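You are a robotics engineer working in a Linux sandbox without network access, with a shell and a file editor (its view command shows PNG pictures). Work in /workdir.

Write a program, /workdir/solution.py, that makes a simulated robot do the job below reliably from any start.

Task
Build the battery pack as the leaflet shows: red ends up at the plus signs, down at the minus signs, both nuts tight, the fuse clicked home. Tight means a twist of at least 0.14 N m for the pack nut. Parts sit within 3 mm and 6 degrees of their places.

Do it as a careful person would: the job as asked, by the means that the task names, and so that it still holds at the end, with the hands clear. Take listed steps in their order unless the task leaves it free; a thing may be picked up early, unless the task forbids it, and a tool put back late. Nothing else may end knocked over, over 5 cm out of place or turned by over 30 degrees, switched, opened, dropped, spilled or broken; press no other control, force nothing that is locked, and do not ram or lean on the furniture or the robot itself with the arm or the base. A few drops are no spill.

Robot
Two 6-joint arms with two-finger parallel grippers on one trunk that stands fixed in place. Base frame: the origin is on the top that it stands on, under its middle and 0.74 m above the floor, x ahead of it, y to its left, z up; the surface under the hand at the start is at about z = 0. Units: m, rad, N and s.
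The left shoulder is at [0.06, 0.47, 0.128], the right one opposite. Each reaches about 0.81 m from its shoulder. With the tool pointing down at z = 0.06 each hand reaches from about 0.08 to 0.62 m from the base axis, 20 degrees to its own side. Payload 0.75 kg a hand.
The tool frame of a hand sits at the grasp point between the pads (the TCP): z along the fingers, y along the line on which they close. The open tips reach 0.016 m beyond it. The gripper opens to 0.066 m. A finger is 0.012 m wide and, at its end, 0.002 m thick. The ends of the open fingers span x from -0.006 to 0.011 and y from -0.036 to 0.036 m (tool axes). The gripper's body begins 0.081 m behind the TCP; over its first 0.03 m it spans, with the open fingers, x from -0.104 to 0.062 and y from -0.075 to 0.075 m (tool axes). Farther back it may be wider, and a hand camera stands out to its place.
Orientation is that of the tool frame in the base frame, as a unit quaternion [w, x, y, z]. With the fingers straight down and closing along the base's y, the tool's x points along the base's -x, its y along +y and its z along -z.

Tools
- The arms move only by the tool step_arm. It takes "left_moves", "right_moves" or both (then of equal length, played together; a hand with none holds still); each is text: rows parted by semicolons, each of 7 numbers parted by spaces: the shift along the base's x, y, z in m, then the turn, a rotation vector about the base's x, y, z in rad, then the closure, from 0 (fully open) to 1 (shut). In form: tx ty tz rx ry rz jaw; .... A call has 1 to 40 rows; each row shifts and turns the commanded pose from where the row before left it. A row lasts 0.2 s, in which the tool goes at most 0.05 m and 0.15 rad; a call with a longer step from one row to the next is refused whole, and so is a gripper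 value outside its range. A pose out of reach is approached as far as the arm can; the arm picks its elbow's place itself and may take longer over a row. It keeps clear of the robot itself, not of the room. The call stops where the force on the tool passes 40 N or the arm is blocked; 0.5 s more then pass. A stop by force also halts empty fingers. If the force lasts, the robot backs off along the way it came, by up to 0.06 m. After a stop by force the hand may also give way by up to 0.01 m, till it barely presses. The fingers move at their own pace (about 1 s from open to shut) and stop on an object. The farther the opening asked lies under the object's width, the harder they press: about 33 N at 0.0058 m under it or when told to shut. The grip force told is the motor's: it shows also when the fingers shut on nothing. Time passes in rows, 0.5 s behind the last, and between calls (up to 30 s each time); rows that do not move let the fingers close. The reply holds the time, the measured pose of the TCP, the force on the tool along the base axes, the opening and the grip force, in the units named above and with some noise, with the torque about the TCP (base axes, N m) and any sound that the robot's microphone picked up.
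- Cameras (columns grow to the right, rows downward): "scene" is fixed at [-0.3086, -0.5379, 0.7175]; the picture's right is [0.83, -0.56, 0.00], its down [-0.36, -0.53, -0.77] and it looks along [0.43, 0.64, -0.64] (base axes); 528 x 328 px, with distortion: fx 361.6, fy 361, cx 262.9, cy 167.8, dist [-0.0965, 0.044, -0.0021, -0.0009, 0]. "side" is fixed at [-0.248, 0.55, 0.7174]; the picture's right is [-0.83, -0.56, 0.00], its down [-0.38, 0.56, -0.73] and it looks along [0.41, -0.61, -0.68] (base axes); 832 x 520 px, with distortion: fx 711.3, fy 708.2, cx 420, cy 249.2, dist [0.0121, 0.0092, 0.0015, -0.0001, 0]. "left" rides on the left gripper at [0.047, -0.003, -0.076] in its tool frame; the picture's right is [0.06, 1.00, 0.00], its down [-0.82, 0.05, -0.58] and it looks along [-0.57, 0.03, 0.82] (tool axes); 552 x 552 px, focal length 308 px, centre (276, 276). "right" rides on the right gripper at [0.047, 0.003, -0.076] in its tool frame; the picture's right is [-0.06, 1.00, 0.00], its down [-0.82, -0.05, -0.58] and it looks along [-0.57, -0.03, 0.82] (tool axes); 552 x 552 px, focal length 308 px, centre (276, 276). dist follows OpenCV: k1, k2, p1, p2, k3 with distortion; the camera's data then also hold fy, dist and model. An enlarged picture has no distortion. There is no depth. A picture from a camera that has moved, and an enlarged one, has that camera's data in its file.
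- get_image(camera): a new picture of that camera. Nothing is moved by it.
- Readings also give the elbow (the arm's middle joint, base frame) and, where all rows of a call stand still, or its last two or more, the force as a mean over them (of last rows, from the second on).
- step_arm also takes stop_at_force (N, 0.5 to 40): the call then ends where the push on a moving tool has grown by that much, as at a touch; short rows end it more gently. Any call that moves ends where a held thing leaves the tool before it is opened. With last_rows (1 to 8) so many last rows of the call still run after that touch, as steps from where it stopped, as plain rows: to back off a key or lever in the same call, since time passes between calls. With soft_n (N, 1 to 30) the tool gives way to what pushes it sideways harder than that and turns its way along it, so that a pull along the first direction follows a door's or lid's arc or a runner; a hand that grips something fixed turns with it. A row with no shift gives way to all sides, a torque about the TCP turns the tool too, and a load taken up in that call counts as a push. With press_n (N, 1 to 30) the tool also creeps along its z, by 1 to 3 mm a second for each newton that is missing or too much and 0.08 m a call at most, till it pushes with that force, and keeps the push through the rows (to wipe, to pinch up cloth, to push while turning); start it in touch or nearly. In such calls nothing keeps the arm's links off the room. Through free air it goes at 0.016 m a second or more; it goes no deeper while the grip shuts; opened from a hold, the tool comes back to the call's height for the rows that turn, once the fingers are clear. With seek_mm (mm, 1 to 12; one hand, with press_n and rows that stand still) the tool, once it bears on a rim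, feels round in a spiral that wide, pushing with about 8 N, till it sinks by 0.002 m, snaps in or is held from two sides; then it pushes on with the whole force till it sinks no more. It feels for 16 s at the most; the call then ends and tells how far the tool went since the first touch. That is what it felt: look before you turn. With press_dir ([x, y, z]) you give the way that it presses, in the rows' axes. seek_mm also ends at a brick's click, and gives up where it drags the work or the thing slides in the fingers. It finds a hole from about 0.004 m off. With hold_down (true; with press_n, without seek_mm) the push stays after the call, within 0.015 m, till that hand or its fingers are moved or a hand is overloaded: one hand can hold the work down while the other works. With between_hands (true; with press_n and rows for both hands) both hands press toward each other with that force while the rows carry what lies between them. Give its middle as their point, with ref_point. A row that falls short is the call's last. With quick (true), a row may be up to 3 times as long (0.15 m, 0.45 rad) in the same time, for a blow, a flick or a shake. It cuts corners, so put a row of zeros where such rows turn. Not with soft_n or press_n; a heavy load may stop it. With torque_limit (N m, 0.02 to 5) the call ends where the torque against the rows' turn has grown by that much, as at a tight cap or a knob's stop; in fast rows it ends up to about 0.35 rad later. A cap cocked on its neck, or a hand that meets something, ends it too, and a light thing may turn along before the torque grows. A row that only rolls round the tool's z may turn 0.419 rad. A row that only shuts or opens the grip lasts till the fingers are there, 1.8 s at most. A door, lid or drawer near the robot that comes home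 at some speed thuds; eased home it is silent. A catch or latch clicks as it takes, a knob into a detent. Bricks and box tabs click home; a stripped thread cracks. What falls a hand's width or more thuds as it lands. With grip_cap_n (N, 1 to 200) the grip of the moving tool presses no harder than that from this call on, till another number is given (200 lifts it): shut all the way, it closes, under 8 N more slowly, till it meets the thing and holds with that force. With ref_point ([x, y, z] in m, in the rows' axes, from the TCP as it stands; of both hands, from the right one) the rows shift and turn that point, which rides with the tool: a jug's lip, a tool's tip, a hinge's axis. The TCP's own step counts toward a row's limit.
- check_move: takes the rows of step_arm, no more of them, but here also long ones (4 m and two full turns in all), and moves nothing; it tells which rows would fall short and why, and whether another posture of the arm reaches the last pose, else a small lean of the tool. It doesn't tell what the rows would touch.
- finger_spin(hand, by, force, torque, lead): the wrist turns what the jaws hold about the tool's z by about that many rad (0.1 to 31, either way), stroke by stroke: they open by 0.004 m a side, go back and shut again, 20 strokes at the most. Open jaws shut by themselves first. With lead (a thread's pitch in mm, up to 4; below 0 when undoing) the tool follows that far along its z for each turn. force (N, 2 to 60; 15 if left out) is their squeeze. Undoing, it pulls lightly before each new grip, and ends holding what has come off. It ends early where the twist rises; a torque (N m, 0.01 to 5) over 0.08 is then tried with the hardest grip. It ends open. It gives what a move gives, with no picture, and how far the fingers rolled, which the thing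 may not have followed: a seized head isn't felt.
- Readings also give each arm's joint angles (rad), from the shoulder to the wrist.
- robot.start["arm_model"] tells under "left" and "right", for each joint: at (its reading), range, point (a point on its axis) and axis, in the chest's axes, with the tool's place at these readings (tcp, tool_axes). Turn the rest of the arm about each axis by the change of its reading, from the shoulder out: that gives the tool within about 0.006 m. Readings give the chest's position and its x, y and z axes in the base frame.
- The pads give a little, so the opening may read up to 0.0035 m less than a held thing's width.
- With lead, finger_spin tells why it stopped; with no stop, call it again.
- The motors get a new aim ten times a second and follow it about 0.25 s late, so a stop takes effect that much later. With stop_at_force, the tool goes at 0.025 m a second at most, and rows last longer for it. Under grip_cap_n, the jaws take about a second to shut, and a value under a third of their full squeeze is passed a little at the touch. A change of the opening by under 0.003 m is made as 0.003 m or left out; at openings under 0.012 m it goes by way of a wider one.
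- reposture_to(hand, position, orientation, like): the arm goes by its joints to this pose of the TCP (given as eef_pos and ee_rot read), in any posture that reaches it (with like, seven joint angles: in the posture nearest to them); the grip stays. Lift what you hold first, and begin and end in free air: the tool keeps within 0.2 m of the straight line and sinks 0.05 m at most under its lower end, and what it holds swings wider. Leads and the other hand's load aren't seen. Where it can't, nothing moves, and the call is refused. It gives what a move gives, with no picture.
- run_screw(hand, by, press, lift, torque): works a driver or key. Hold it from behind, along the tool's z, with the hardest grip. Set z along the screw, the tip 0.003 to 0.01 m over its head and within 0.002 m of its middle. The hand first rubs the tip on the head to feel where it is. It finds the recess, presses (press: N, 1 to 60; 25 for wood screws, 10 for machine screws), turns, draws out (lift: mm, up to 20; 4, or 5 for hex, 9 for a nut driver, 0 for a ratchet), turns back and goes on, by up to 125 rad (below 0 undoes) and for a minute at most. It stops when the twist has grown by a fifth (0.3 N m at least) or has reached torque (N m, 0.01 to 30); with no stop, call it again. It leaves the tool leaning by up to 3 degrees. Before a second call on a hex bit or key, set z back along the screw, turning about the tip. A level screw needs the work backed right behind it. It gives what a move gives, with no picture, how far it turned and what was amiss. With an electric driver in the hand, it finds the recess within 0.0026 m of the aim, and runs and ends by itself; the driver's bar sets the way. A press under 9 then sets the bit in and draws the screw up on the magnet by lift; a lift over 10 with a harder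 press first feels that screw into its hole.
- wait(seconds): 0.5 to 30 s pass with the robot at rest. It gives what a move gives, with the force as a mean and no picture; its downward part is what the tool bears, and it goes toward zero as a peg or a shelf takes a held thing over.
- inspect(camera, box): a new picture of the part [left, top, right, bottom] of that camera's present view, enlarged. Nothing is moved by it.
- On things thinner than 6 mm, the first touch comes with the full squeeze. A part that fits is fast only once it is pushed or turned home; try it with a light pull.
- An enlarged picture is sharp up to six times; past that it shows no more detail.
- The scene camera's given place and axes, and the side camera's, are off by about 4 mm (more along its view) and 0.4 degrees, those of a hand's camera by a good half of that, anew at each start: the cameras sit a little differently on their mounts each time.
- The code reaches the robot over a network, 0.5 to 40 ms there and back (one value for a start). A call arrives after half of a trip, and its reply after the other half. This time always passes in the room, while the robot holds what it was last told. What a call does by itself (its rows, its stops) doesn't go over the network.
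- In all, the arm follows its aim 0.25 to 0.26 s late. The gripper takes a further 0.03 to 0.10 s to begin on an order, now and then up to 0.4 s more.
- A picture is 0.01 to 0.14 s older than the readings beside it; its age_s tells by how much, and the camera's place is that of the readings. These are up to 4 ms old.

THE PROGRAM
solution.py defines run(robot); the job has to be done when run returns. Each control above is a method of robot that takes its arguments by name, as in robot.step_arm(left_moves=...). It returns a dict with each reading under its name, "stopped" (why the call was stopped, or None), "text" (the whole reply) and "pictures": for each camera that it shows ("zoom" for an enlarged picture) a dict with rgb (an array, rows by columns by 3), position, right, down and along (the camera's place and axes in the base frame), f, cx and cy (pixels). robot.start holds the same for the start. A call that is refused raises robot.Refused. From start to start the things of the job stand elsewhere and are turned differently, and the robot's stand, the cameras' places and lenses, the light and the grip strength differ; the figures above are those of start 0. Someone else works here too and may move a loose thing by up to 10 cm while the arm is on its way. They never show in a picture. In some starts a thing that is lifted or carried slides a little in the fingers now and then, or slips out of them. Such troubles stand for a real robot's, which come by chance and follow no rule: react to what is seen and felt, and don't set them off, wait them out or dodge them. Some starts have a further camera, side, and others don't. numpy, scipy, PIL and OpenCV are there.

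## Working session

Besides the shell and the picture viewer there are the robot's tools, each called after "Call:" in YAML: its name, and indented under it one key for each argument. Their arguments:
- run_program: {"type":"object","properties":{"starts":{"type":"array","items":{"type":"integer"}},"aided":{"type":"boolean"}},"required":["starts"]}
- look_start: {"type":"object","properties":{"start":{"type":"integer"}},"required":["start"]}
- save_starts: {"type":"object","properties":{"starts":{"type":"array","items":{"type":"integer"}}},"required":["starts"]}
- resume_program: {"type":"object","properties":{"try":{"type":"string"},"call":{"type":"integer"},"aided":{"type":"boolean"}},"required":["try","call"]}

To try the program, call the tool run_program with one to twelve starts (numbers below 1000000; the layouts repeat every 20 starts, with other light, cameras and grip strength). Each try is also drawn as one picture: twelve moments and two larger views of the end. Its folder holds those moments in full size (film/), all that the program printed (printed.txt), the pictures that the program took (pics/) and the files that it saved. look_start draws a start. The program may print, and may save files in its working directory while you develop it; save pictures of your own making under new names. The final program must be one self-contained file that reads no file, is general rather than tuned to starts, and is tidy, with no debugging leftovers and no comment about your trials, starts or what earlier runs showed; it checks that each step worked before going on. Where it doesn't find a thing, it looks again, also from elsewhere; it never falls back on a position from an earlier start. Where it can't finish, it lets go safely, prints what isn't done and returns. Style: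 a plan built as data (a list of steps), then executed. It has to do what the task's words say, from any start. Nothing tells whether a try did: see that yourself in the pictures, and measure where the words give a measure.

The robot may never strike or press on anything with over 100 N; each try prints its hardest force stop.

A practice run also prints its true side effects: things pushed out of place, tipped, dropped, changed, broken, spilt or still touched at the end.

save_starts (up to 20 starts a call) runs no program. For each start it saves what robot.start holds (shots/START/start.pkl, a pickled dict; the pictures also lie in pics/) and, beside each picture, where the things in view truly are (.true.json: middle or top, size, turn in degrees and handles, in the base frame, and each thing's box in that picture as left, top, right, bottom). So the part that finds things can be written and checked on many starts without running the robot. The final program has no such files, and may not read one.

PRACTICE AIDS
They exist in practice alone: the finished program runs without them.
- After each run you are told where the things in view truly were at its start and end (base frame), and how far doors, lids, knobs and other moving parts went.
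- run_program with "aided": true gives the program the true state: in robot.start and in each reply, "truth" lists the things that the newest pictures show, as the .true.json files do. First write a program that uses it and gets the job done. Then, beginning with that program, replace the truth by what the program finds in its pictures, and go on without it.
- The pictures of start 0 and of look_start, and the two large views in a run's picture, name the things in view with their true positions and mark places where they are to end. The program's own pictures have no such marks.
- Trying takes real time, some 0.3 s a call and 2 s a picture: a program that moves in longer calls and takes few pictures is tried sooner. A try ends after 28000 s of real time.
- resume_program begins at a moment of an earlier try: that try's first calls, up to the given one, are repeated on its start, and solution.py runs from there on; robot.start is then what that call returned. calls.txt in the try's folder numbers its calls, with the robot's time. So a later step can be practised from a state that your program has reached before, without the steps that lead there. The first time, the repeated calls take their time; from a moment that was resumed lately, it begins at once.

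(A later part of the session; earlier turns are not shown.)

```bash
cd /workdir/dev; cat src/g_scene.py
```

```text
# ---------------------------------------------------------------- finding the things

SEEN, PLAINLY_SEEN = 0.5, 0.8
ROUGH, FALLEN = (30, 30, 20, 4, 4, 20), (30, 30, 3, 14, 14, 20)
# The heights of the table, of the holder's sockets and of the pack's top.
DECKS = (0.0, 0.026, 0.076)


class Thing:
    """A thing, where it was last seen (pose), whether it is still taken to be there (sure), and if it may have fallen."""

    def __init__(self, kind):
        self.kind, self.pose, self.sure, self.fallen = kind, None, False, False

    def __str__(self):
        return self.kind.name

    @property
    def shape(self):
        return self.kind.shape

    @property
    def corners(self):
        return apply(self.pose, self.shape.corners)

    def hides(self, points, view):
        return self.sure and self.shape.hides(*(apply(inv(self.pose), some) for some in (points, view.camera[:3, 3]))).all()

    def way_to(self, T):
        return 0.1 if self.pose is None else norm((self.pose - T)[:3, 3])


def on_table(points):
    return (np.abs(points[..., 1]) < 0.55) & (points[..., 0] > -0.25) & (points[..., 0] < 0.62)


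def spots(view, kind, deck=0.0):
    """Where on a deck the kind's colours show together, the largest patches first (pixels)."""
    size = kind.reach * view.scale(view.on_level(view.centre * (1, 0.5), 0))
    masks = [view.mask(*HUES[colour]) for colour in kind.colours]
    mass = np.min([cv2.GaussianBlur(mask, (0, 0), max(0.4 * size, 1.0)) for mask in masks], axis=0)
    peaks = np.argwhere((mass >= cv2.dilate(mass, np.ones((5, 5)))) & (mass > 0.2 / len(masks) ** 2))
    peaks = peaks[np.argsort(-mass[tuple(peaks.T)])][:, ::-1].astype(float)
    places = view.on_level(peaks, deck + (apply(kind.rests[0][0], kind.mark)[2] if kind.reach > 0.02 else 0.01))
    margin = 0.005 * np.array([EX, -EX, EY, -EY, 0 * EX]) * (kind.reach < 0.02)
    chosen = []
    for pixel in peaks[np.all([view.shows(places + step) for step in margin], axis=0) & on_table(places)]:
        if all(norm(pixel - other) > size for other in chosen):
            chosen.append(pixel)
    return chosen


def tint(view, kind, T):
    """The share of a small part's body, round its mark, that shows the kind's colour."""
    core = kind.skin[np.linalg.norm(kind.skin - kind.mark, axis=1) < 1.6 * kind.reach]
    columns, rows = np.clip(view.project(apply(T, 0.4 * kind.mark + 0.6 * core)).round(), 0, view.size - 1).astype(int).T
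    return float(view.mask(*HUES[kind.colours[0]])[rows, columns].mean())


def refine(view, shape, guesses, reach, spread, axes=np.eye(3)):
    """The best fit of a shape that lies within reach of one of the guessed poses, square to the axes' z."""
    fits = []
    for T in snap(view, shape, guesses, reach, axes[:, 2])[:2]:
        wide = np.clip(0.003 * view.scale(T[:3, 3]), 4, 14)
        fits.append((fit(view, shape, T, spread, reaches=(*np.geomspace(wide, 2, 5), 2), axes=axes), T))
    found, T = max(fits, key=lambda pair: pair[0].merit, default=(Fit(guesses[0]), None))
    if min(spread[3:5]) >= 4 and found.share > 0.2:
        found = polish(view, shape, found, spread, T, [spread[3] * share for share in (1.0, 0.45, 0.2)])
    return found


def identify(view, kind, pixel, spread, deck=0.0):
    """The best fit of a kind of thing whose colours show at this pixel.

    A fallen one is also tried end for end, and is taken to lie level where its lean is too slight to be seen.
    """
    fits = []
    for rest in kind.rests + kind.falls * (spread is FALLEN):
        marks = [apply(T, kind.mark) for T in rest]
        guesses = [shifted(T, view.on_level(pixel, deck + mark[2]) - mark) for T, mark in zip(rest, marks)]
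        fits.append(refine(view, kind.shape, guesses, kind.reach, spread))
    found = best_of(fits)
    if 0.3 < found.merit < PLAINLY_SEEN:
        found = best_of([found, refine(view, kind.shape, [found.pose], kind.reach, spread)])
    if spread is FALLEN and found.merit > 0.3:
        flipped = found.pose @ pose(kind.mark, about_y(np.pi)) @ pose(-kind.mark)
        found = max(found, *fits, refine(view, kind.shape, [flipped], 0.003, spread), key=lambda one: one.evidence)
        even = kind.at_rest(found.pose)
        if kind.shape.radius * norm(gap_between(even, found.pose)[3:]) < 0.0035:
            found.pose = refine(view, kind.shape, [even], 0.003, (*spread[:3], 0.5, 0.5, 20)).pose
    return found if found.count > 25 else Fit(found.pose)


def spot_holder(view):
    """The best fit of the holder anywhere in a picture whose camera's pose is only roughly known."""
    return best_of(identify(view, HOLDER, pixel, ROUGH) for pixel in spots(view, HOLDER)[:4])


def centre_leaflet(views, T):
    """Slide the leaflet to where all pictures show its foot against the table, since its ruled lines pass for its sides."""
    ys, profile = np.arange(-0.45, 0.451, 0.005), 0
    for view in views:
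        points = apply(T, [[(x, y, z) for y in ys] for x, z in ((-0.012, 0), (0.004, 0.006), (0.008, 0.012))])
        table, *face = view.sample(view.project(points), 1.5) @ WHITE
        profile += view.shows(points[0]) * np.clip(np.max(face, axis=0) / (table + 1) - 1.2, -0.2, 0.2)
    return T @ pose((0, max(ys[42:-42], key=lambda y: np.sum(profile[np.abs(ys - y) < 0.21]) - 5 * abs(y)), 0))


def find_white(views, kind):
    """The best fit of a large white thing, tried where the table looks whitest."""
    fits = []
    grid = np.array([(x, y, 0) for x in np.arange(0.05, 0.6, 0.03) for y in np.arange(-0.36, 0.37, 0.03)])
    for view in views:
        if kind is LEAFLET:
            places = [(x, y, 0) for x in np.arange(0.25, 0.56, 0.075) for y in np.arange(-0.2, 0.21, 0.1)]
        else:
            whiteness = view.sample(view.project(grid)[None], 18.0)[0] @ WHITE
            places = [grid[np.argmax(whiteness * view.shows(grid))]]
        guesses = [shifted(T, place) for place in places for T in kind.rests[0][1::3]]
        guesses = [T for T in guesses if view.exposure(kind.shape, T) > 0.3]
        for T in snap(view, kind.shape, guesses, 0.07)[:2] if guesses else ():
            turned = [T @ flat(0, 0, 0, turn * DEG) for turn in range(-8, 9, 2)]
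            fits.append(refine(view, kind.shape, turned, 0.015, kind.spread))
    found = max(fits, key=lambda found: found.share * np.sqrt(found.count), default=Fit(np.eye(4)))
    if kind is LEAFLET:
        found.pose = centre_leaflet(views, found.pose)
    return found


class Scene:
    """What is known of the things on the table.

    Anything unknown lies below floor; misses lists (kind, place) wherever a near look did not find a thing.
    """

    def __init__(self):
        self.things = [Thing(kind) for kind in (*WHITE_THINGS, HOLDER, *LOOSE) for _ in range(kind.count)]
        self.holder, self.floor, self.misses = self.all(HOLDER)[0], 0.1, []

    def all(self, kind):
        return [thing for thing in self.things if thing.kind is kind]

    def found(self, kind):
        return [thing for thing in self.all(kind) if thing.sure]

    def cover(self, *without):
        return [(FIXTURES, np.eye(4))] + [(thing.shape, thing.pose) for thing in self.things if thing.sure
                                          and thing not in without and thing.kind not in (CELL_TRAY, LID_TRAY)]

    def distance(self, points, without=(), floor=True):
        """How far each point is from the table and the things on it."""
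        distance = np.minimum(points[:, 2] - self.floor if floor else np.inf, FIXTURES.distance(points))
        for thing in self.things:
            if thing not in without and thing.pose is not None:
                distance = np.minimum(distance, thing.shape.distance(apply(inv(thing.pose), points)))
        return distance

    def find_white_things(self, views):
        for kind in WHITE_THINGS:
            cover = [(thing.shape, thing.pose) for thing in self.things if thing.sure and thing.kind is not kind]
            found, (thing,) = find_white([view.behind(cover) for view in views], kind), self.all(kind)
            trace("  white", kind.name, found.share, found.count, found.pose[:3, 3] / MM, yaw_of(found.pose) / DEG)  #dev
            if found.merit > SEEN:
                thing.pose, thing.sure = found.pose, True

    def likeliest(self, views, kind, spread, tried):
        """The best fit of a kind wherever its colours show and no known thing accounts for that: (merit, pose)."""
        fits = [(0, np.eye(4))]
        taken = [apply(thing.pose, kind.mark) for thing in self.found(kind)]
        looks, decks = ([kind, *kind.backs], DECKS) if spread is FALLEN else ([kind], DECKS[:1])
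        for look, deck, view in itertools.product(looks, decks, views):
            free = view.behind(self.cover())
            pixels = [pixel for pixel in spots(free, look, deck)
                      if not deck or self.holder.hides(view.on_level([pixel], deck - 0.004), view)]
            for pixel in pixels[:kind.count + 3]:
                key = (look, view, spread, deck, *pixel)
                if key not in tried:
                    tried[key] = identify(free, look, pixel, spread, deck)
                    trace("  try", kind.name, spread is FALLEN, deck, pixel, tried[key].merit, tried[key].count, tried[key].pose[:3, 3] / MM, tried[key].pose[2, 2])  #dev
                T = tried[key].pose
                if any(norm((apply(T, kind.mark) - mark)[:2]) < 0.012 for mark in taken):
                    continue
                doubts = sum(of is kind and norm(T[:2, 3] - place) < 0.012 for of, place in self.misses)
                colour = 0.4 * (tint(view, kind, T) - 0.65) if kind is FUSE else 0.0
                trace("  try tint", colour / 0.4 + 0.65)  #dev
                fits.append((tried[key].merit + colour - min(0.15 * doubts, 0.22), T))
                if fits[-1][0] > PLAINLY_SEEN:
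                    return fits[-1]
        return max(fits, key=lambda pair: pair[0])

    def search(self, views, kind, wanted=False):
        """Look for the missing things of a kind; a wanted one that is not where it was last seen may have fallen."""
        tried = {}
        while missing := [thing for thing in self.all(kind) if not thing.sure]:
            merit, T = self.likeliest(views, kind, kind.spread, tried)
            thing = min(missing, key=lambda one: one.way_to(T))
            if thing.fallen or wanted and (merit < SEEN or thing.way_to(T) > 0.008):
                merit, T = max((merit + 0.03, T), self.likeliest(views, kind, FALLEN, tried), key=lambda pair: pair[0])
                merit, thing = merit - 0.03, min(missing, key=lambda one: one.way_to(T))
                thing.fallen = thing.fallen or merit >= SEEN
            if merit < SEEN:
                return
            thing.pose, thing.sure = T, True
            thing.merit = merit  #dev

    def look_again(self, view, thing):
        """The fit of a fallen thing in a picture from near by, at the nearest spot where it shows."""
        kind, view = thing.kind, view.behind([(other.shape, other.pose) for other in self.found(thing.kind) if other is not thing])
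        deck = max(deck for deck in DECKS if deck <= max(0.0, thing.corners[:, 2].min() + 0.018))
        sightings = []
        for look in (kind, *kind.backs):
            expected = view.project(apply(thing.pose, look.mark))
            pixels = sorted(spots(view, look, deck), key=lambda pixel: norm(pixel - expected))[:3]
            fits = (identify(view, look, pixel, FALLEN, deck) for pixel in pixels)
            sightings += itertools.islice((found for found in fits if found.merit > 0.45), 1)
        return max(sightings, key=lambda found: found.evidence, default=None)
```

```bash
cd /workdir/dev; cat src/h_work.py
```

```text
# ---------------------------------------------------------------- travelling and looking

FITTED, OFFERED = (4, 4, 3, 0.3, 0.3, 0.3), (5, 5, 5, 3, 3, 3)
TRAVEL_ROOM, WIDE_ROOM = 0.006, 0.02
# Places to look from, for the left hand (the right one's are mirrored): position, yaw and pitch in degrees.
OVERVIEWS = [((0.25, 0.18, 0.3), 0, 0), ((0.07, 0.18, 0.3), 0, 0)]
SIDE_VIEWS = [((0.16, 0.27, 0.2), -70, 10), ((0.3, 0.27, 0.22), -110, 10), ((0.2, 0.04, 0.22), 60, 0),
              ((0.1, 0.1, 0.24), -130, 0), ((0.3, 0.36, 0.25), 0, 0), ((0.0, 0.22, 0.25), -150, 0)]
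HOLDER_VIEWS = [((0.0, 0.12, 0.155), -90, 34), ((0.03, 0.07, 0.16), -126, 0), ((-0.06, 0.04, 0.16), -23, 0)]


def backed(T, distance):
    return T @ pose((0, 0, -distance))


def raised(T, height):
    return shifted(T, height * EZ)


def level(T):
    return flat(*T[:2, 3], 0, yaw_of(T))


def looking(arm, position, yaw, pitch, origin=(0, 0, 0)):
    """A tool pose with the fingers down, leaning forward by pitch, mirrored for the right hand."""
    sign = arm.chain.sign
    return pose(np.array(position) * (1, sign, 1) + origin,
                about_z(sign * yaw * DEG) @ about_y(-pitch * DEG) @ fingers_down(0))


class Traveller(Body):
    """The robot with what it knows of the table: it finds clear ways and looks for things."""

    def __init__(self, robot):
        super().__init__(robot)
        self.scene, self.wanted = Scene(), None
        self.holder, self.mishaps, self.dice = self.scene.holder, 0, np.random.default_rng(0)

    def whim(self):
        """A chance cost that grows with each mishap, so that a step is not tried in the same way again and again."""
        return 0.4 * self.mishaps * self.dice.random()

    def room(self, arm, tool, width, without=(), load=None, apart=None):
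        """The spare room round a hand at a tool pose, and round a load given as (thing, grip).

        apart is the other hand as (tool pose, width); without it that hand is taken to be out of the way.
        """
        hand = Hand.at(width)
        points, needs = hand.skin, hand.room
        if load:
            points = np.vstack([points, apply(load[1], load[0].kind.skin)])
            needs, without = np.r_[needs, np.zeros(len(load[0].kind.skin))], (*without, load[0])
        points = apply(tool, points)
        distance = self.scene.distance(points, without)
        if apart:
            distance = np.minimum(distance, Hand.at(apart[1]).shape.distance(apply(inv(apart[0]), points)))
        return float(np.min(distance - needs))

    def room_at(self, arm, q, width):
        other, load = self.other(arm), (arm.load, arm.grip) if arm.load else None
        if not arm.chain.clears_trunk(q):
            return -0.01
        return self.room(arm, arm.chain.tool(q), width, load=load, apart=(other.tool, other.width))

    def routes(self, arm, goal):
        """Ways to some joint angles: direct, by way of higher places, and by way of the arm's resting place."""
        yield [arm.sweep(goal)]
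        here, there = arm.tool, arm.chain.tool(goal)
        for by_rest, height in itertools.product((0, 1), (0.1, 0.14, 0.18, 0.23, 0.3)):
            up = arm.line(raised(here, max(0.0, height - here[2, 3])))
            down = arm.line(raised(there, max(0.0, height - there[2, 3])), goal)
            if up and down:
                stops = [up[-1], *[self.resting(arm)] * by_rest, down[-1]]
                paths = [up, *(arm.sweep(b, a) for a, b in zip(stops, stops[1:])), down[::-1]]
                yield [path for path in paths if np.abs(path[-1] - path[0]).max() > 0.004] or paths

    def travel(self, arm, goal, opening=None, make_way=True):
        """Take a hand to a pose by a clear way, its empty fingers going to an opening; the other hand makes way."""
        q = arm.chain.solve(goal)
        if q is None:
            raise Blocked(f"the {arm.side} arm does not reach")
        other, width = self.other(arm), max(arm.width, opening or 0)
        if make_way and (norm((other.tool - goal)[:2, 3]) < 0.25 or other.tool[1, 3] * other.chain.sign < 0.08):
            self.rest(other)
        ends = [(arm.chain.tool(end), min(TRAVEL_ROOM, self.room_at(arm, end, width) - 0.001)) for end in (arm.joints, q)]

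        def needed(stop, most):
            tool = arm.chain.tool(stop)
            return min(most, *(room + 0.15 * max(0.0, norm((tool - T)[:3, 3]) - 0.02) for T, room in ends))

        for most in (WIDE_ROOM, TRAVEL_ROOM):
            for route in self.routes(arm, q):
                if all(self.room_at(arm, stop, width) >= needed(stop, most) for path in route for stop in path[1:]):
                    if opening:
                        arm.jaw = 1 - opening / OPENING
                    return self.follow({arm: route})
        raise Blocked(f"no way is clear for the {arm.side} hand")

    def resting(self, arm):
        return arm.chain.solve(looking(arm, (0.15, 0.28, 0.24), -40, 0))

    def rest(self, arm, make_way=True):
        """Take a hand to its resting place; where the other one is in its way, that one goes first."""
        if np.abs(arm.joints - self.resting(arm)).max() > 0.1:
            try:
                self.travel(arm, arm.chain.tool(self.resting(arm)), make_way=False)
            except Blocked:
                if not make_way:
                    raise
                self.rest(self.other(arm), False)
                self.rest(arm, False)

    def tour(self, places, arms):
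        """Pictures from each place that an arm can get to."""
        for place, arm in itertools.product(places, arms):
            try:
                self.travel(arm, looking(arm, *place), None if arm.load else OPENING)
            except Blocked:
                continue
            yield arm, self.view(arm)

    def sight_fingers(self, calibration, arm, view):
        edges, bare, along = finger_edges(arm.width), copy.copy(view), view.camera[:3, 2]
        bare.cover = []
        guesses = snap(bare, edges, [shifted(arm.tool, along * depth * MM) for depth in (-6, -3, 0, 3, 6)], 0.008, along)
        found = best_of(fit(bare, edges, T, (4, 4, 4, 0.3, 0.3, 0.3), arm.tool) for T in guesses)
        keep("fingers", bare, [(edges, found.pose)])  #dev
        if found.share > 0.8:
            calibration.add_fingers(arm, view, found)

    def calibrate(self):
        """Find the arms' true joint angles and cameras from pictures of their fingers and of the holder."""
        calibration, holder, found = Calibration(self.arms), self.holder, Fit(np.eye(4))
        for arm, view in self.tour(OVERVIEWS + SIDE_VIEWS, self.arms):
            if not calibration.has_fingers(arm):
                self.sight_fingers(calibration, arm, view)
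            found = found if found.merit > 0.7 else spot_holder(view)
            if found.merit > 0.7 and all(map(calibration.has_fingers, self.arms)):
                break
        else:
            raise Trouble("the holder or the fingers are not seen")
        holder.pose, holder.sure, misfit = level(found.pose), True, np.inf
        for arm in self.arms:
            reach = 0.05
            for place in HOLDER_VIEWS:
                self.travel(arm, looking(arm, *place, origin=holder.pose[:3, 3]))
                view = self.view(arm, np.vstack([holder.corners + step * reach for step in (EX + EY, -EX - EY, EX - EY, EY - EX)]))
                found = refine(view, holder.shape, [holder.pose @ flat(0, 0, 0, turn * DEG) for turn in range(-8, 9, 4)], reach, ROUGH)
                if found.merit < 0.7:
                    view = self.view(arm)
                    found = spot_holder(view)
                keep("calibrate", view, [(holder.shape, found.pose)])  #dev
                if found.merit < 0.65:
                    raise Trouble("the holder is not where it was")
                calibration.add(arm, view, found)
                misfit, holder.pose, reach = calibration.solve(), calibration.thing, 0.02
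                trace("  calibrate", arm.side, found.share, found.count, "misfit", misfit, arm.offsets / DEG, holder.pose[:2, 3] / MM)  #dev
        if misfit > 15:
            raise Trouble("the pictures of the holder disagree")

    def survey(self, *wanted):
        """Find all things anew; look on from other places while one of the wanted kinds is not found."""
        scene, held = self.scene, [arm.load for arm in self.arms]
        for thing in scene.things:
            thing.sure = thing in held or (thing.sure and thing.kind in WHITE_THINGS)
        views = [view for _, view in self.tour(OVERVIEWS, self.arms)]
        if not all(map(scene.found, WHITE_THINGS)):
            scene.find_white_things(views)
        others = self.tour(SIDE_VIEWS, self.arms[::-1])
        while views:
            for kind in (self.holder.kind, *LOOSE):
                scene.search(views, kind, kind is self.wanted)
            for view in views:  #dev
                keep("survey", view, [(t.shape, t.pose) for t in scene.things if t.sure])  #dev
            lacking = [kind for kind in wanted if len(scene.found(kind)) < len(scene.all(kind))]
            if self.wanted: trace("  surveyed", [(t.sure, t.pose[:3, 3] / MM, t.pose[:3, 2]) for t in scene.all(self.wanted) if t.pose is not None][:2], truly(self, self.wanted.name))  #dev
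            views = [view for _, view in itertools.islice(others, 1 if lacking or not self.holder.sure else 0)]
        if not self.holder.sure or not scene.found(LEAFLET):
            raise Trouble("the holder or the leaflet is not seen")
        scene.floor = 0.0

    def sight(self, arm, thing, view=None, reach=0.008, spread=None):
        """Measure from near by where a thing lies."""
        kind, last = thing.kind, level(thing.pose) if thing is self.holder else thing.pose
        view = view or self.view(arm, thing.corners)
        view = view.behind(self.scene.cover(thing if thing in self.scene.things else self.holder))
        guesses = [pose(last[:3, 3], about_z(turn * DEG) @ last[:3, :3]) for turn in (0, -3, 3, -7, 7)[:1 if kind.round else 5]]
        spread = spread or (kind.spread if thing in self.scene.things else FITTED)
        found = refine(view, kind.shape, guesses, reach, spread)
        if found.merit < 0.65:
            found = best_of([found, refine(view, kind.shape, [*guesses, found.pose], max(2 * reach, kind.reach), spread)])
        trace("  sight", str(thing), found.share, found.count, "moved", gap_between(thing.pose, found.pose) * np.repeat([1e3, 57.3], 3), found.pose[:3, 3] / MM)  #dev
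        keep("sight " + str(thing), view, [(kind.shape, found.pose)])  #dev
        self.note_sighting(thing, found if found.merit > 0.4 else None)

    def note_sighting(self, thing, found):
        thing.sure = found is not None
        if not thing.sure:
            self.scene.misses += [(thing.kind, thing.pose[:2, 3])] * (thing.kind in LOOSE)
            raise Trouble(f"the {thing} is not where it was")
        thing.pose = found.pose
        for holding in self.arms:
            if holding.load is thing:
                holding.grip = inv(holding.tool) @ found.pose

    def hover(self, arm, place):
        """Bring a hand, with its fingers down, to a place."""
        ways = [(norm(q - arm.joints) + 3 * self.whim(), yaw) for yaw in np.arange(0, 360, 30) * DEG
                if (q := arm.chain.solve(pose(place, fingers_down(yaw)))) is not None]
        for _, yaw in sorted(ways):
            if self.room(arm, pose(place, fingers_down(yaw)), OPENING) > TRAVEL_ROOM:
                return self.travel(arm, pose(place, fingers_down(yaw)), None if arm.load else OPENING)
        raise Blocked(f"the {arm.side} arm does not reach")

    def examine(self, thing):
        """See from near by how a thing lies that may have fallen."""
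        middle = apply(thing.pose, thing.shape.middle)
        heights = (0.12, 0.16) if thing.kind.wide else (0.075, 0.13)
        for arm, height in itertools.product(sorted(self.arms, key=lambda arm: norm(arm.chain.shoulder - middle)), heights):
            with contextlib.suppress(Blocked):
                self.hover(arm, middle + height * EZ)
                break
        view = self.view(arm, middle + (thing.shape.radius + 0.025) * np.vstack([np.eye(3), -np.eye(3)]))
        found = self.scene.look_again(view, thing)
        keep("examine", view, [(thing.shape, (found or thing).pose)])  #dev
        trace("  examine", str(thing), found and found.merit, (found or thing).pose[:3, 3] / MM, (found or thing).pose[:3, 2], truly(self, str(thing)))  #dev
        self.note_sighting(thing, found)

    def sight_load(self, arm):
        """Measure how a thing sits in the fingers."""
        thing = arm.load
        view, tool = self.view(arm, thing.corners).behind(self.scene.cover(thing)), arm.tool
        pinch, spread, axes = tool @ pose((0, 0, TIP - arm.grasp.depth / 2)), (2, 2, 0.5, 1.5, 1, 3), tool[:3, [2, 0, 1]]
        found = refine(view, thing.shape, [thing.pose], 0.002, spread, axes)
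        if found.merit < 0.7:
            swung = [pinch @ pose(matrix=about_y(turn * DEG)) @ inv(pinch) @ thing.pose for turn in range(-30, 31, 5)]
            slid = refine(view, thing.shape, swung, 0.012, spread, axes)
            found = slid if slid.merit > found.merit + 0.12 else found
        trace("  in hand", str(thing), found.share, found.count, "off", (np.kron(np.eye(2), tool[:3, :3].T) @ gap_between(thing.pose, found.pose)) * np.repeat([1e3, 57.3], 3), arm.width)  #dev
        keep("in hand " + str(thing), view, [(thing.shape, found.pose)])  #dev
        if found.merit < 0.35:
            raise Trouble(f"the {thing} is not seen in the fingers")
        thing.pose, arm.grip = found.pose, inv(arm.tool) @ found.pose
```

```bash
cd /workdir/dev; cat src/i_hands.py
```

```text
# ---------------------------------------------------------------- picking up, handing over and setting down

OVER_POSTS = 0.108
# Where a part is tried, from the place that is seen, while it does not go in: away from the arm's shoulder and across.
# A soft arm slides outward as it is pressed, so the aim is short.
PROBES = np.array([(-0.7, 0), (-1.7, 0), (-1.2, 0.8), (-1.2, -0.8), (0, 0), (-2.8, 0)]) * MM


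class Seat:
    """Where a part goes in the holder's frame (mm).

    It slides in by depth and may be let go by one of drops above its place; it is aimed to within aim, at the
    posts where it has any to go over. Seen within leeway of its height, it sits.
    """

    def __init__(self, kind, position, matrix=np.eye(3), depth=0.0, drops=(0,), aim=0.4, posts=(), leeway=3.0):
        self.kind, self.pose, self.aim, self.leeway = kind, pose(np.array(position) * MM, matrix), aim, leeway * MM
        self.depth, self.drops = depth * MM, [drop * MM for drop in drops]
        self.guide = Shape(*(piece for x, y in posts for piece in post_end(x, y, 82))) if posts else None


class Handler(Traveller):
    """The robot as it takes hold of things and brings them to their seats."""

    def released(self, grasp):
        return float(np.clip(grasp.width + 0.005, 0.02, OPENING))

    def placements(self, arm, thing, grasp, grip, seat):
        """The ways to seat a thing that is held like this: (cost, turn about the seat's axis, drop), the best first."""
        ways = []
        for turn in thing.kind.turns:
            tool = level(self.holder.pose) @ seat.pose @ turn @ inv(grip)
            qs = [arm.chain.solve(raised(tool, rise)) for rise in (0, seat.depth + 0.03)] if tool[2, 2] < -0.85 else [None]
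            if any(q is None for q in qs):
                continue
            for drop in seat.drops:
                room = self.room(arm, raised(tool, drop), self.released(grasp), [thing])
                if room > -0.001:
                    cost = arm.chain.strain(qs[1]) + 0.5 * abs(np.cos(qs[1][5])) + drop / 0.004 + max(0.0, 1 - room / 0.002)
                    ways.append((cost + self.whim(), turn, drop))
                    break
        return sorted(ways, key=lambda way: way[0])

    def picks(self, things):
        """The ways to pick up one of these things: (cost, thing, arm, grasp), the best first."""
        ways = []
        for thing, arm in itertools.product(things, self.arms):
            for grasp in thing.kind.grasps:
                tool = thing.pose @ grasp.pose
                qs = [arm.chain.solve(backed(tool, back)) for back in (0, grasp.stand_off)] if tool[2, 2] < -0.7 else [None]
                if any(q is None for q in qs):
                    continue
                room = min(self.room(arm, backed(tool, back), grasp.opening, [thing]) for back in (0, 0.02))
                if room > -0.002 - 0.0006 * self.mishaps:
                    cost = grasp.cost + arm.chain.strain(qs[1]) + 0.2 * abs(qs[1][5]) + 2 * max(0.0, 1 - room / 0.003)
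                    ways.append((cost + 2 * (1 + tool[2, 2]) + self.whim(), thing, arm, grasp))
        return sorted(ways, key=lambda way: way[0])

    def meetings(self, giver, thing, held, grip, seat):
        """The ways to pass a thing to the other hand for seating: (cost, giver's tool, taker's grasp), the best first."""
        taker, ways = self.other(giver), []

        def between_hands(grasp, width):
            return Hand.at(held.width).shape.distance(apply(grip @ grasp.pose, Hand.at(width).skin)).min()

        rooms = {grasp: between_hands(grasp, grasp.opening) for grasp in thing.kind.grasps
                 if (self.holder.pose @ seat.pose @ grasp.pose)[2, 2] < -0.97 and between_hands(grasp, grasp.width) > 0}
        grasps = [grasp for grasp, room in rooms.items() if room > np.clip(max(rooms.values()) - 0.0007, 0.0005, 0.003)]
        for grasp in grasps[::max(1, len(grasps) // 8)]:
            for x, z, heading, pitch, roll in itertools.product((0.13, 0.19, 0.25), (0.17, 0.21), (-90, -65, -115),
                                                                (90, 60, 45), range(0, 360, 45)):
                tool = looking(taker, (x, 0.02, z), heading, pitch) @ flat(0, 0, 0, roll * DEG)
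                offered = tool @ inv(grasp.pose) @ inv(grip)
                mine = giver.chain.solve(offered)
                theirs = None if mine is None else taker.chain.solve(backed(tool, STAND_OFF / 2))
                if theirs is not None:
                    cost = giver.chain.strain(mine) + taker.chain.strain(theirs) + 5 * z + grasp.cost \
                        + 0.12 * np.sum(np.abs(np.r_[mine[[3, 5]], theirs[[3, 5]]]))
                    ways.append((cost + self.whim(), offered, grasp, tool))
        for cost, offered, grasp, tool in sorted(ways, key=lambda way: way[0])[:200]:
            if all(arm.chain.solve(backed(T, back)) is not None
                   and self.room(arm, backed(T, back), grasp.opening, [thing]) > TRAVEL_ROOM
                   for arm, T in ((giver, offered), (taker, tool)) for back in (0, STAND_OFF)) \
                    and self.placements(taker, thing, grasp, inv(grasp.pose), seat):
                yield cost, offered, grasp

    def move_in(self, arm, thing, grasp):
        """From its stand-off, look at a thing and bring the open fingers round it."""
        for _ in range(3):
            before = thing.pose
            self.sight(arm, thing, spread=OFFERED if self.other(arm).load is thing else None)
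            if norm(gap_between(before @ grasp.pose, thing.pose @ grasp.pose)[:3]) < 0.006:
                break
            self.straight(arm, backed(thing.pose @ grasp.pose, grasp.stand_off))
        goal = thing.pose @ grasp.pose
        tips, slack = (0, 0, TIP), within((1, 1, 1.2), (1, 1, 1.5))
        self.straight(arm, backed(goal, grasp.depth + 0.006))
        self.settle(arm, backed(goal, grasp.depth + 0.005), tips, 1.3 * slack, 3)
        self.straight(arm, backed(goal, 0.002), SLOW, free=False)
        for _ in range(3):
            if norm(self.steer(arm, goal, tips, slack, free=False) / slack) < 1.6:
                break

    def close_on(self, arm, thing, grasp):
        self.move_in(arm, thing, grasp)
        self.set_jaw(arm, 0)
        trace("  closed on", str(thing), arm.side, arm.width, gap_between(arm.tool, thing.pose @ grasp.pose) * np.repeat([1e3, 57.3], 3))  #dev
        if not self.holds(arm, grasp):
            self.set_jaw(arm, grasp.opening)
            self.straight(arm, backed(arm.tool, grasp.stand_off))
            thing.sure = self.other(arm).load is thing
            raise Trouble(f"the fingers missed the {thing}")
        arm.load, arm.grasp, arm.grip = thing, grasp, inv(arm.tool) @ thing.pose
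        arm.grip[1, 3] = inv(grasp.pose)[1, 3]

    def holds(self, arm, grasp):
        return -0.004 < arm.width - grasp.width < 0.002

    def let_go(self, arm, opening):
        arm.load = None
        self.set_jaw(arm, opening)

    def pick(self, thing, arm, grasp):
        trace("pick", str(thing), arm.side, thing.pose[:3, 3] / MM, "yaw", yaw_of(thing.pose @ grasp.pose) / DEG)  #dev
        self.travel(arm, backed(thing.pose @ grasp.pose, grasp.stand_off), grasp.opening)
        self.close_on(arm, thing, grasp)
        self.straight(arm, raised(arm.tool, 0.03))

    def tell_ends(self, arm, thing, grasp):
        """See from its face which way round a flat part is, as its back does not tell; returns the grasp that is then at hand."""
        view, tool = self.view(arm, thing.corners), thing.pose @ grasp.pose
        found = best_of(refine(view, thing.shape, [thing.pose @ flat(0, 0, 0, turn + off * DEG) for off in (0, -4, 4)],
                               0.012, OFFERED, thing.pose[:3, :3]) for turn in (0, np.pi))
        trace("  ends", found.share, found.count, gap_between(thing.pose, found.pose) * np.repeat([1e3, 57.3], 3))  #dev
        keep("ends", view, [(thing.shape, found.pose)])  #dev
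        if found.merit > SEEN:
            self.note_sighting(thing, found)
        return min(thing.kind.grasps, key=lambda other: norm(gap_between(tool, thing.pose @ other.pose) / within((10,) * 3, (10,) * 3)))

    def hand_over(self, giver, seat):
        taker, thing = self.other(giver), giver.load
        _, offered, grasp = next(self.meetings(giver, thing, giver.grasp, giver.grip, seat), (None, None, None))
        if grasp is None:
            raise Trouble(f"the {thing} cannot be handed over")
        trace("hand over", offered[:3, 3] / MM, offered[:3, 2], giver.chain.solve(offered) / DEG, taker.chain.solve(offered @ giver.grip @ grasp.pose) / DEG)  #dev
        self.travel(giver, offered)
        self.travel(taker, backed(thing.pose @ grasp.pose, STAND_OFF), grasp.opening, make_way=False)
        self.close_on(taker, thing, self.tell_ends(taker, thing, grasp) if thing.kind.wide else grasp)
        self.let_go(giver, giver.grasp.opening)
        self.straight(giver, backed(giver.tool, STAND_OFF))
        return taker

    def best_pick(self, seat):
        """The best way to pick up a part for a seat, and whether it can then be seated without being put down."""
        picks, tried = self.picks(self.scene.found(seat.kind)), {}
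        picks.sort(key=lambda way: way[0] + 10 * norm((way[1].pose - self.holder.pose)[:2, 3]))
        if not picks:
            raise Trouble(f"no {seat.kind.name} can be picked up")
        for _, thing, arm, grasp in picks:
            key = (arm, round((seat.pose @ grasp.pose)[2, 2], 1), None if thing.kind.round else grasp)
            if key not in tried:
                tried[key] = self.placements(arm, thing, grasp, inv(grasp.pose), seat)
            if tried[key]:
                return (thing, arm, grasp), True
        for _, thing, arm, grasp in picks[:6]:
            if any(self.meetings(arm, thing, grasp, inv(grasp.pose), seat)):
                return (thing, arm, grasp), True
        return picks[0][1:], False

    def fetch(self, seat):
        """Get a part for a seat into a hand that can put it there."""
        if not any(arm.load for arm in self.arms):
            if not self.scene.found(seat.kind):
                self.survey(seat.kind)
            for thing in self.scene.found(seat.kind):
                if thing.fallen:
                    self.examine(thing)
            if not seat.kind.round and self.scene.found(seat.kind):
                self.uncover(self.scene.found(seat.kind)[0])
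            way, fit_to_seat = self.best_pick(seat)
            if not fit_to_seat:
                self.move_aside(*way)
                way, _ = self.best_pick(seat)
            self.pick(*way)
        arm = next(arm for arm in self.arms if arm.load)
        return arm if self.placements(arm, arm.load, arm.grasp, arm.grip, seat) else self.hand_over(arm, seat)

    def set_down(self, arm, T):
        """Put the load down at a pose on the table."""
        thing, tool = arm.load, T @ inv(arm.grip)
        self.travel(arm, raised(tool, 0.02))
        lowest = apply(tool, Hand.at(arm.grasp.opening).skin)[:, 2].min()
        self.straight(arm, raised(tool, max(-0.001, 0.004 - lowest)), SLOW, free=False)
        self.let_go(arm, arm.grasp.opening)
        thing.pose = T
        self.straight(arm, backed(arm.tool, arm.grasp.stand_off + 0.01))
        if thing.fallen or thing.kind is FUSE:
            self.examine(thing)
        else:
            self.sight(arm, thing)

    def put_aside(self, arm):
        """Put the load down on the bare table, at the nearest place with room; a fuse on edge is tipped to fall flat."""
        thing, ways = arm.load, []
        upright = thing.kind.at_rest(thing.pose)[:3, :3]
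        if thing.kind is FUSE and abs(upright[2, 0]) > 0.9:
            upright = upright @ about_z(35 * DEG)
        height = -(thing.shape.corners @ upright[2]).min()
        for x, y, turn in itertools.product(np.arange(0, 0.45, 0.02), np.arange(-0.38, 0.39, 0.02), range(-90, 91, 30)):
            T = pose((x, y, height), about_z(turn * DEG) @ upright)
            ways.append((norm(T[:2, 3] - thing.pose[:2, 3]) + abs(turn) / 3000 + self.whim() / 20, T))
        ground = thing.kind.skin[::5]
        for _, T in sorted(ways, key=lambda way: way[0]):
            points, tool = apply(T, ground) * (1, 1, 0) + (0, 0, 0.008), T @ inv(arm.grip)
            crowding = thing is not self.holder and norm(T[:2, 3] - self.holder.pose[:2, 3]) < 0.15
            if crowding or self.scene.distance(points, [thing], floor=False).min() < 0.015:
                continue
            qs = [arm.chain.solve(raised(tool, rise)) for rise in (0, 0.06)]
            if all(q is not None and arm.chain.strain(q) < 0.3 for q in qs) \
                    and self.room(arm, raised(tool, 0.004), arm.grasp.opening, [thing]) > 0:
                trace("aside", str(thing), T[:3, 3] / MM)  #dev
                return self.set_down(arm, T)
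        raise Trouble(f"there is no room to put down the {thing}")

    def move_aside(self, thing, arm, grasp):
        self.pick(thing, arm, grasp)
        self.sight_load(arm)
        self.put_aside(arm)

    def uncover(self, thing):
        """Put aside whatever lies on a thing."""
        lifted = np.vstack([apply(raised(thing.pose, rise), thing.kind.skin) for rise in (0.006, 0.012, 0.02)])
        for other in [other for kind in LOOSE for other in self.scene.found(kind) if other is not thing]:
            if other.shape.distance(apply(inv(other.pose), lifted)).min() < -0.0005 and other.corners[:, 2].max() > thing.corners[:, 2].max():
                for _, *way in self.picks([other])[:1]:
                    self.move_aside(*way)

    def clear_over(self, arm, tool):
        """A tool pose raised so far that the load passes over the holder's posts."""
        return raised(tool, OVER_POSTS - apply(tool @ arm.grip, arm.load.shape.corners)[:, 2].min())

    def lookouts(self, arm, seat, over):
        """Tool poses on either side of a place over a seat, from which the holder shows past the load."""
        thing, holder = arm.load, self.holder
        for side in sorted((1, -1), key=lambda side: -side * over[:2, 1] @ (arm.tool - over)[:2, 3]):
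            ways = []
            for x, y in itertools.product((0, 0.025, -0.025, 0.05, -0.05), (0.015, 0.03, 0.045, 0.07, 0.1, 0.13)):
                tool = shifted(over, unit(over[:3, 0] * (1, 1, 0)) * x + unit(over[:3, 1] * (1, 1, 0)) * side * y)
                if arm.chain.solve(tool) is not None and self.room(arm, tool, arm.width, load=(thing, arm.grip)) > TRAVEL_ROOM:
                    view = arm.outlook(tool, [(thing.shape, tool @ arm.grip), (holder.shape, holder.pose)])
                    edges = [len(view.outline(shape, holder.pose)[0]) for shape in (holder.shape, seat.guide) if shape]
                    slant = norm((view.camera - holder.pose @ seat.pose)[:2, 3])
                    if edges[0] > 60:
                        ways.append((np.sum(np.log1p(edges)) - 6 * (norm((x, y)) + slant) + 0.3 * self.dice.random(), tool))
            if ways:
                yield max(ways, key=lambda way: way[0])[1]

    def sight_seat(self, arm, seat):
        """Measure the holder, and then the posts that a part has to go over; tells the holder's pose to aim by."""
        holder = self.holder
        self.sight(arm, holder)
        if not seat.guide:
            return holder.pose
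        view = self.view(arm, apply(holder.pose, seat.guide.corners)).behind(self.scene.cover(holder))
        found = refine(view, seat.guide, [holder.pose], 0.002, (1, 1, 0.1, 0.05, 0.05, 0.3 if seat.kind.wide else 0.05))
        trace("  guide", found.share, found.count, six_of(inv(holder.pose) @ found.pose) * np.repeat([1e3, 57.3], 3))  #dev
        keep("guide", view, [(seat.guide, found.pose)])  #dev
        return found.pose if found.merit > SEEN else holder.pose

    def line_up(self, arm, seat):
        """From either side of its seat, measure the holder and the grip; tells the seated tool pose and the drop."""
        _, turn, _ = self.seatings(arm, seat)[0]
        over, base = self.clear_over(arm, self.holder.pose @ seat.pose @ turn @ inv(arm.grip)), None
        for tool in list(self.lookouts(arm, seat, over)) or [over]:
            self.travel(arm, tool)
            self.sight_load(arm)
            seen = self.sight_seat(arm, seat)
            if base is not None: trace("  views differ", (gap_between(base @ seat.pose, seen @ seat.pose)) * np.repeat([1e3, 57.3], 3))  #dev
            base = seen if base is None or norm(gap_between(base, seen)[:3]) > 0.005 else between(base, seen, 0.5)
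        _, turn, drop = min(self.seatings(arm, seat), key=lambda way: way[0] + 5 * norm(rotvec((way[1] @ inv(turn))[:3, :3])))
        return base @ seat.pose @ turn @ inv(arm.grip), drop

    def seatings(self, arm, seat):
        ways = self.placements(arm, arm.load, arm.grasp, arm.grip, seat)
        if not ways:
            raise Trouble(f"the {arm.load} sits badly in the fingers")
        return ways

    def enter(self, arm, goal, seat, probe):
        """Come down to where the load begins to slide in, and a little into its seat; tells if it went in."""
        outward = unit((goal[:3, 3] - arm.chain.shoulder) * (1, 1, 0))
        goal = shifted(goal, probe @ (outward, np.cross(EZ, outward)))
        seated, rim = goal @ arm.grip, raised(goal, seat.depth)
        lead = apply(inv(goal), np.r_[seated[:2, 3], apply(seated, arm.load.shape.corners)[:, 2].min()])
        slack = within((seat.aim, seat.aim, 1.5), (0.6, 0.6, 0.4 if arm.load.kind.wide else 1.5))
        self.straight(arm, self.clear_over(arm, goal))
        self.straight(arm, raised(rim, 0.012))
        for height in (0.008, 0.005):
            self.steer(arm, raised(rim, height), lead, slack)
        self.settle(arm, raised(rim, 0.0035), lead, slack, 8)
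        trace("  over", gap_between(arm.tool @ pose(lead), raised(rim, 0.0035) @ pose(lead)) * np.repeat([1e3, 57.3], 3))  #dev
        self.steer(arm, raised(rim, -0.002), lead, slack, free=False)
        way = min(0.008, seat.depth - seat.drops[0] + 0.001)
        if way > 0.003:
            self.straight(arm, raised(pose(np.r_[arm.tool[:2, 3], rim[2, 3]], arm.tool[:3, :3]), -way), SLOW, free=False)
        trace("  entered", gap_between(arm.tool @ pose(lead), raised(rim, -way) @ pose(lead)) * np.repeat([1e3, 57.3], 3))  #dev
        return arm.tool[2, 3] < rim[2, 3] - way / 2

    def slide_in(self, seat):
        """Bring a part, slide it into its seat, let go and see that it sits."""
        if self.mishaps and self.is_in(seat):
            return
        arm = self.fetch(seat)
        thing = arm.load
        for probe in PROBES:
            goal, drop = self.line_up(arm, seat)
            was = arm.grip
            if self.enter(arm, goal, seat, probe):
                self.straight(arm, raised(goal, drop), SLOW, free=False)
                trace("  down", drop, gap_between(arm.tool, raised(goal, drop)) * np.repeat([1e3, 57.3], 3))  #dev
                self.sight_load(arm)
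                trace("  held at", six_of(inv(goal @ was) @ thing.pose) * np.repeat([1e3, 57.3], 3))  #dev
                if thing.pose[2, 3] < (goal @ was)[2, 3] + (seat.depth + 2 * drop) / 3 and angle_between(thing.pose[:3, 2], (goal @ was)[:3, 2]) < 5 * DEG:
                    break
            keep("stuck", self.view(arm), [])  #dev
            self.straight(arm, self.clear_over(arm, arm.tool))
        else:
            raise Trouble(f"the {thing} does not go in")
        self.leave(arm, seat)

    def leave(self, arm, seat):
        """Let go of a part in its seat and see that it sits."""
        thing = arm.load
        self.let_go(arm, self.released(arm.grasp))
        self.straight(arm, raised(arm.tool, seat.depth + 0.025))
        self.set_jaw(arm, OPENING)
        thing.pose = self.holder.pose @ seat.pose
        view = self.view(arm, np.vstack([self.holder.corners, thing.corners]))
        self.sight(arm, self.holder, view)
        if not self.sits(arm, thing, seat, view):
            raise Trouble(f"the {thing} does not sit")

    def sits(self, arm, thing, seat, view):
        """Tells if a picture shows a part in its seat; from then on it counts as a piece of the holder."""
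        target = self.holder.pose @ seat.pose
        thing.pose = target
        self.sight(arm, thing, view, spread=(2, 2, 8, 2, 2, 2))
        off = gap_between(target, thing.pose)
        trace("  seated", off * np.repeat([1e3, 57.3], 3))  #dev
        if norm(off[:2]) > 0.003 + 0.6 * abs(off[2]) or not -seat.leeway < off[2] < seat.drops[0] + seat.leeway \
                or norm(off[3:5]) > 6 * DEG:
            return False
        self.holder.kind = self.holder.kind.joined(thing.kind, seat.pose)
        self.scene.things.remove(thing)
        return True

    def look_at_pack(self, arm):
        self.hover(arm, self.holder.pose[:3, 3] + 0.17 * EZ)
        self.sight(arm, self.holder, reach=0.02)

    def is_in(self, seat):
        """After a mishap, see whether a part has got into its seat all the same."""
        if any(arm.load for arm in self.arms):
            return False
        place, things = (self.holder.pose @ seat.pose)[:3, 3], self.scene.all(seat.kind)
        arm = self.left if place[1] > 0 else self.right
        thing = min(things, key=lambda one: one.sure and norm(one.pose[:3, 3] - place))
        self.look_at_pack(arm)
        last, doubtful = (thing.pose, thing.sure), thing.sure and norm(thing.pose[:3, 3] - place) > 0.02
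        with contextlib.suppress(Trouble):
            if self.sits(arm, thing, seat, self.view(arm, self.holder.corners)):
                for other in things if doubtful else ():
                    other.sure = False
                return True
        thing.pose, thing.sure = last
        return False
```

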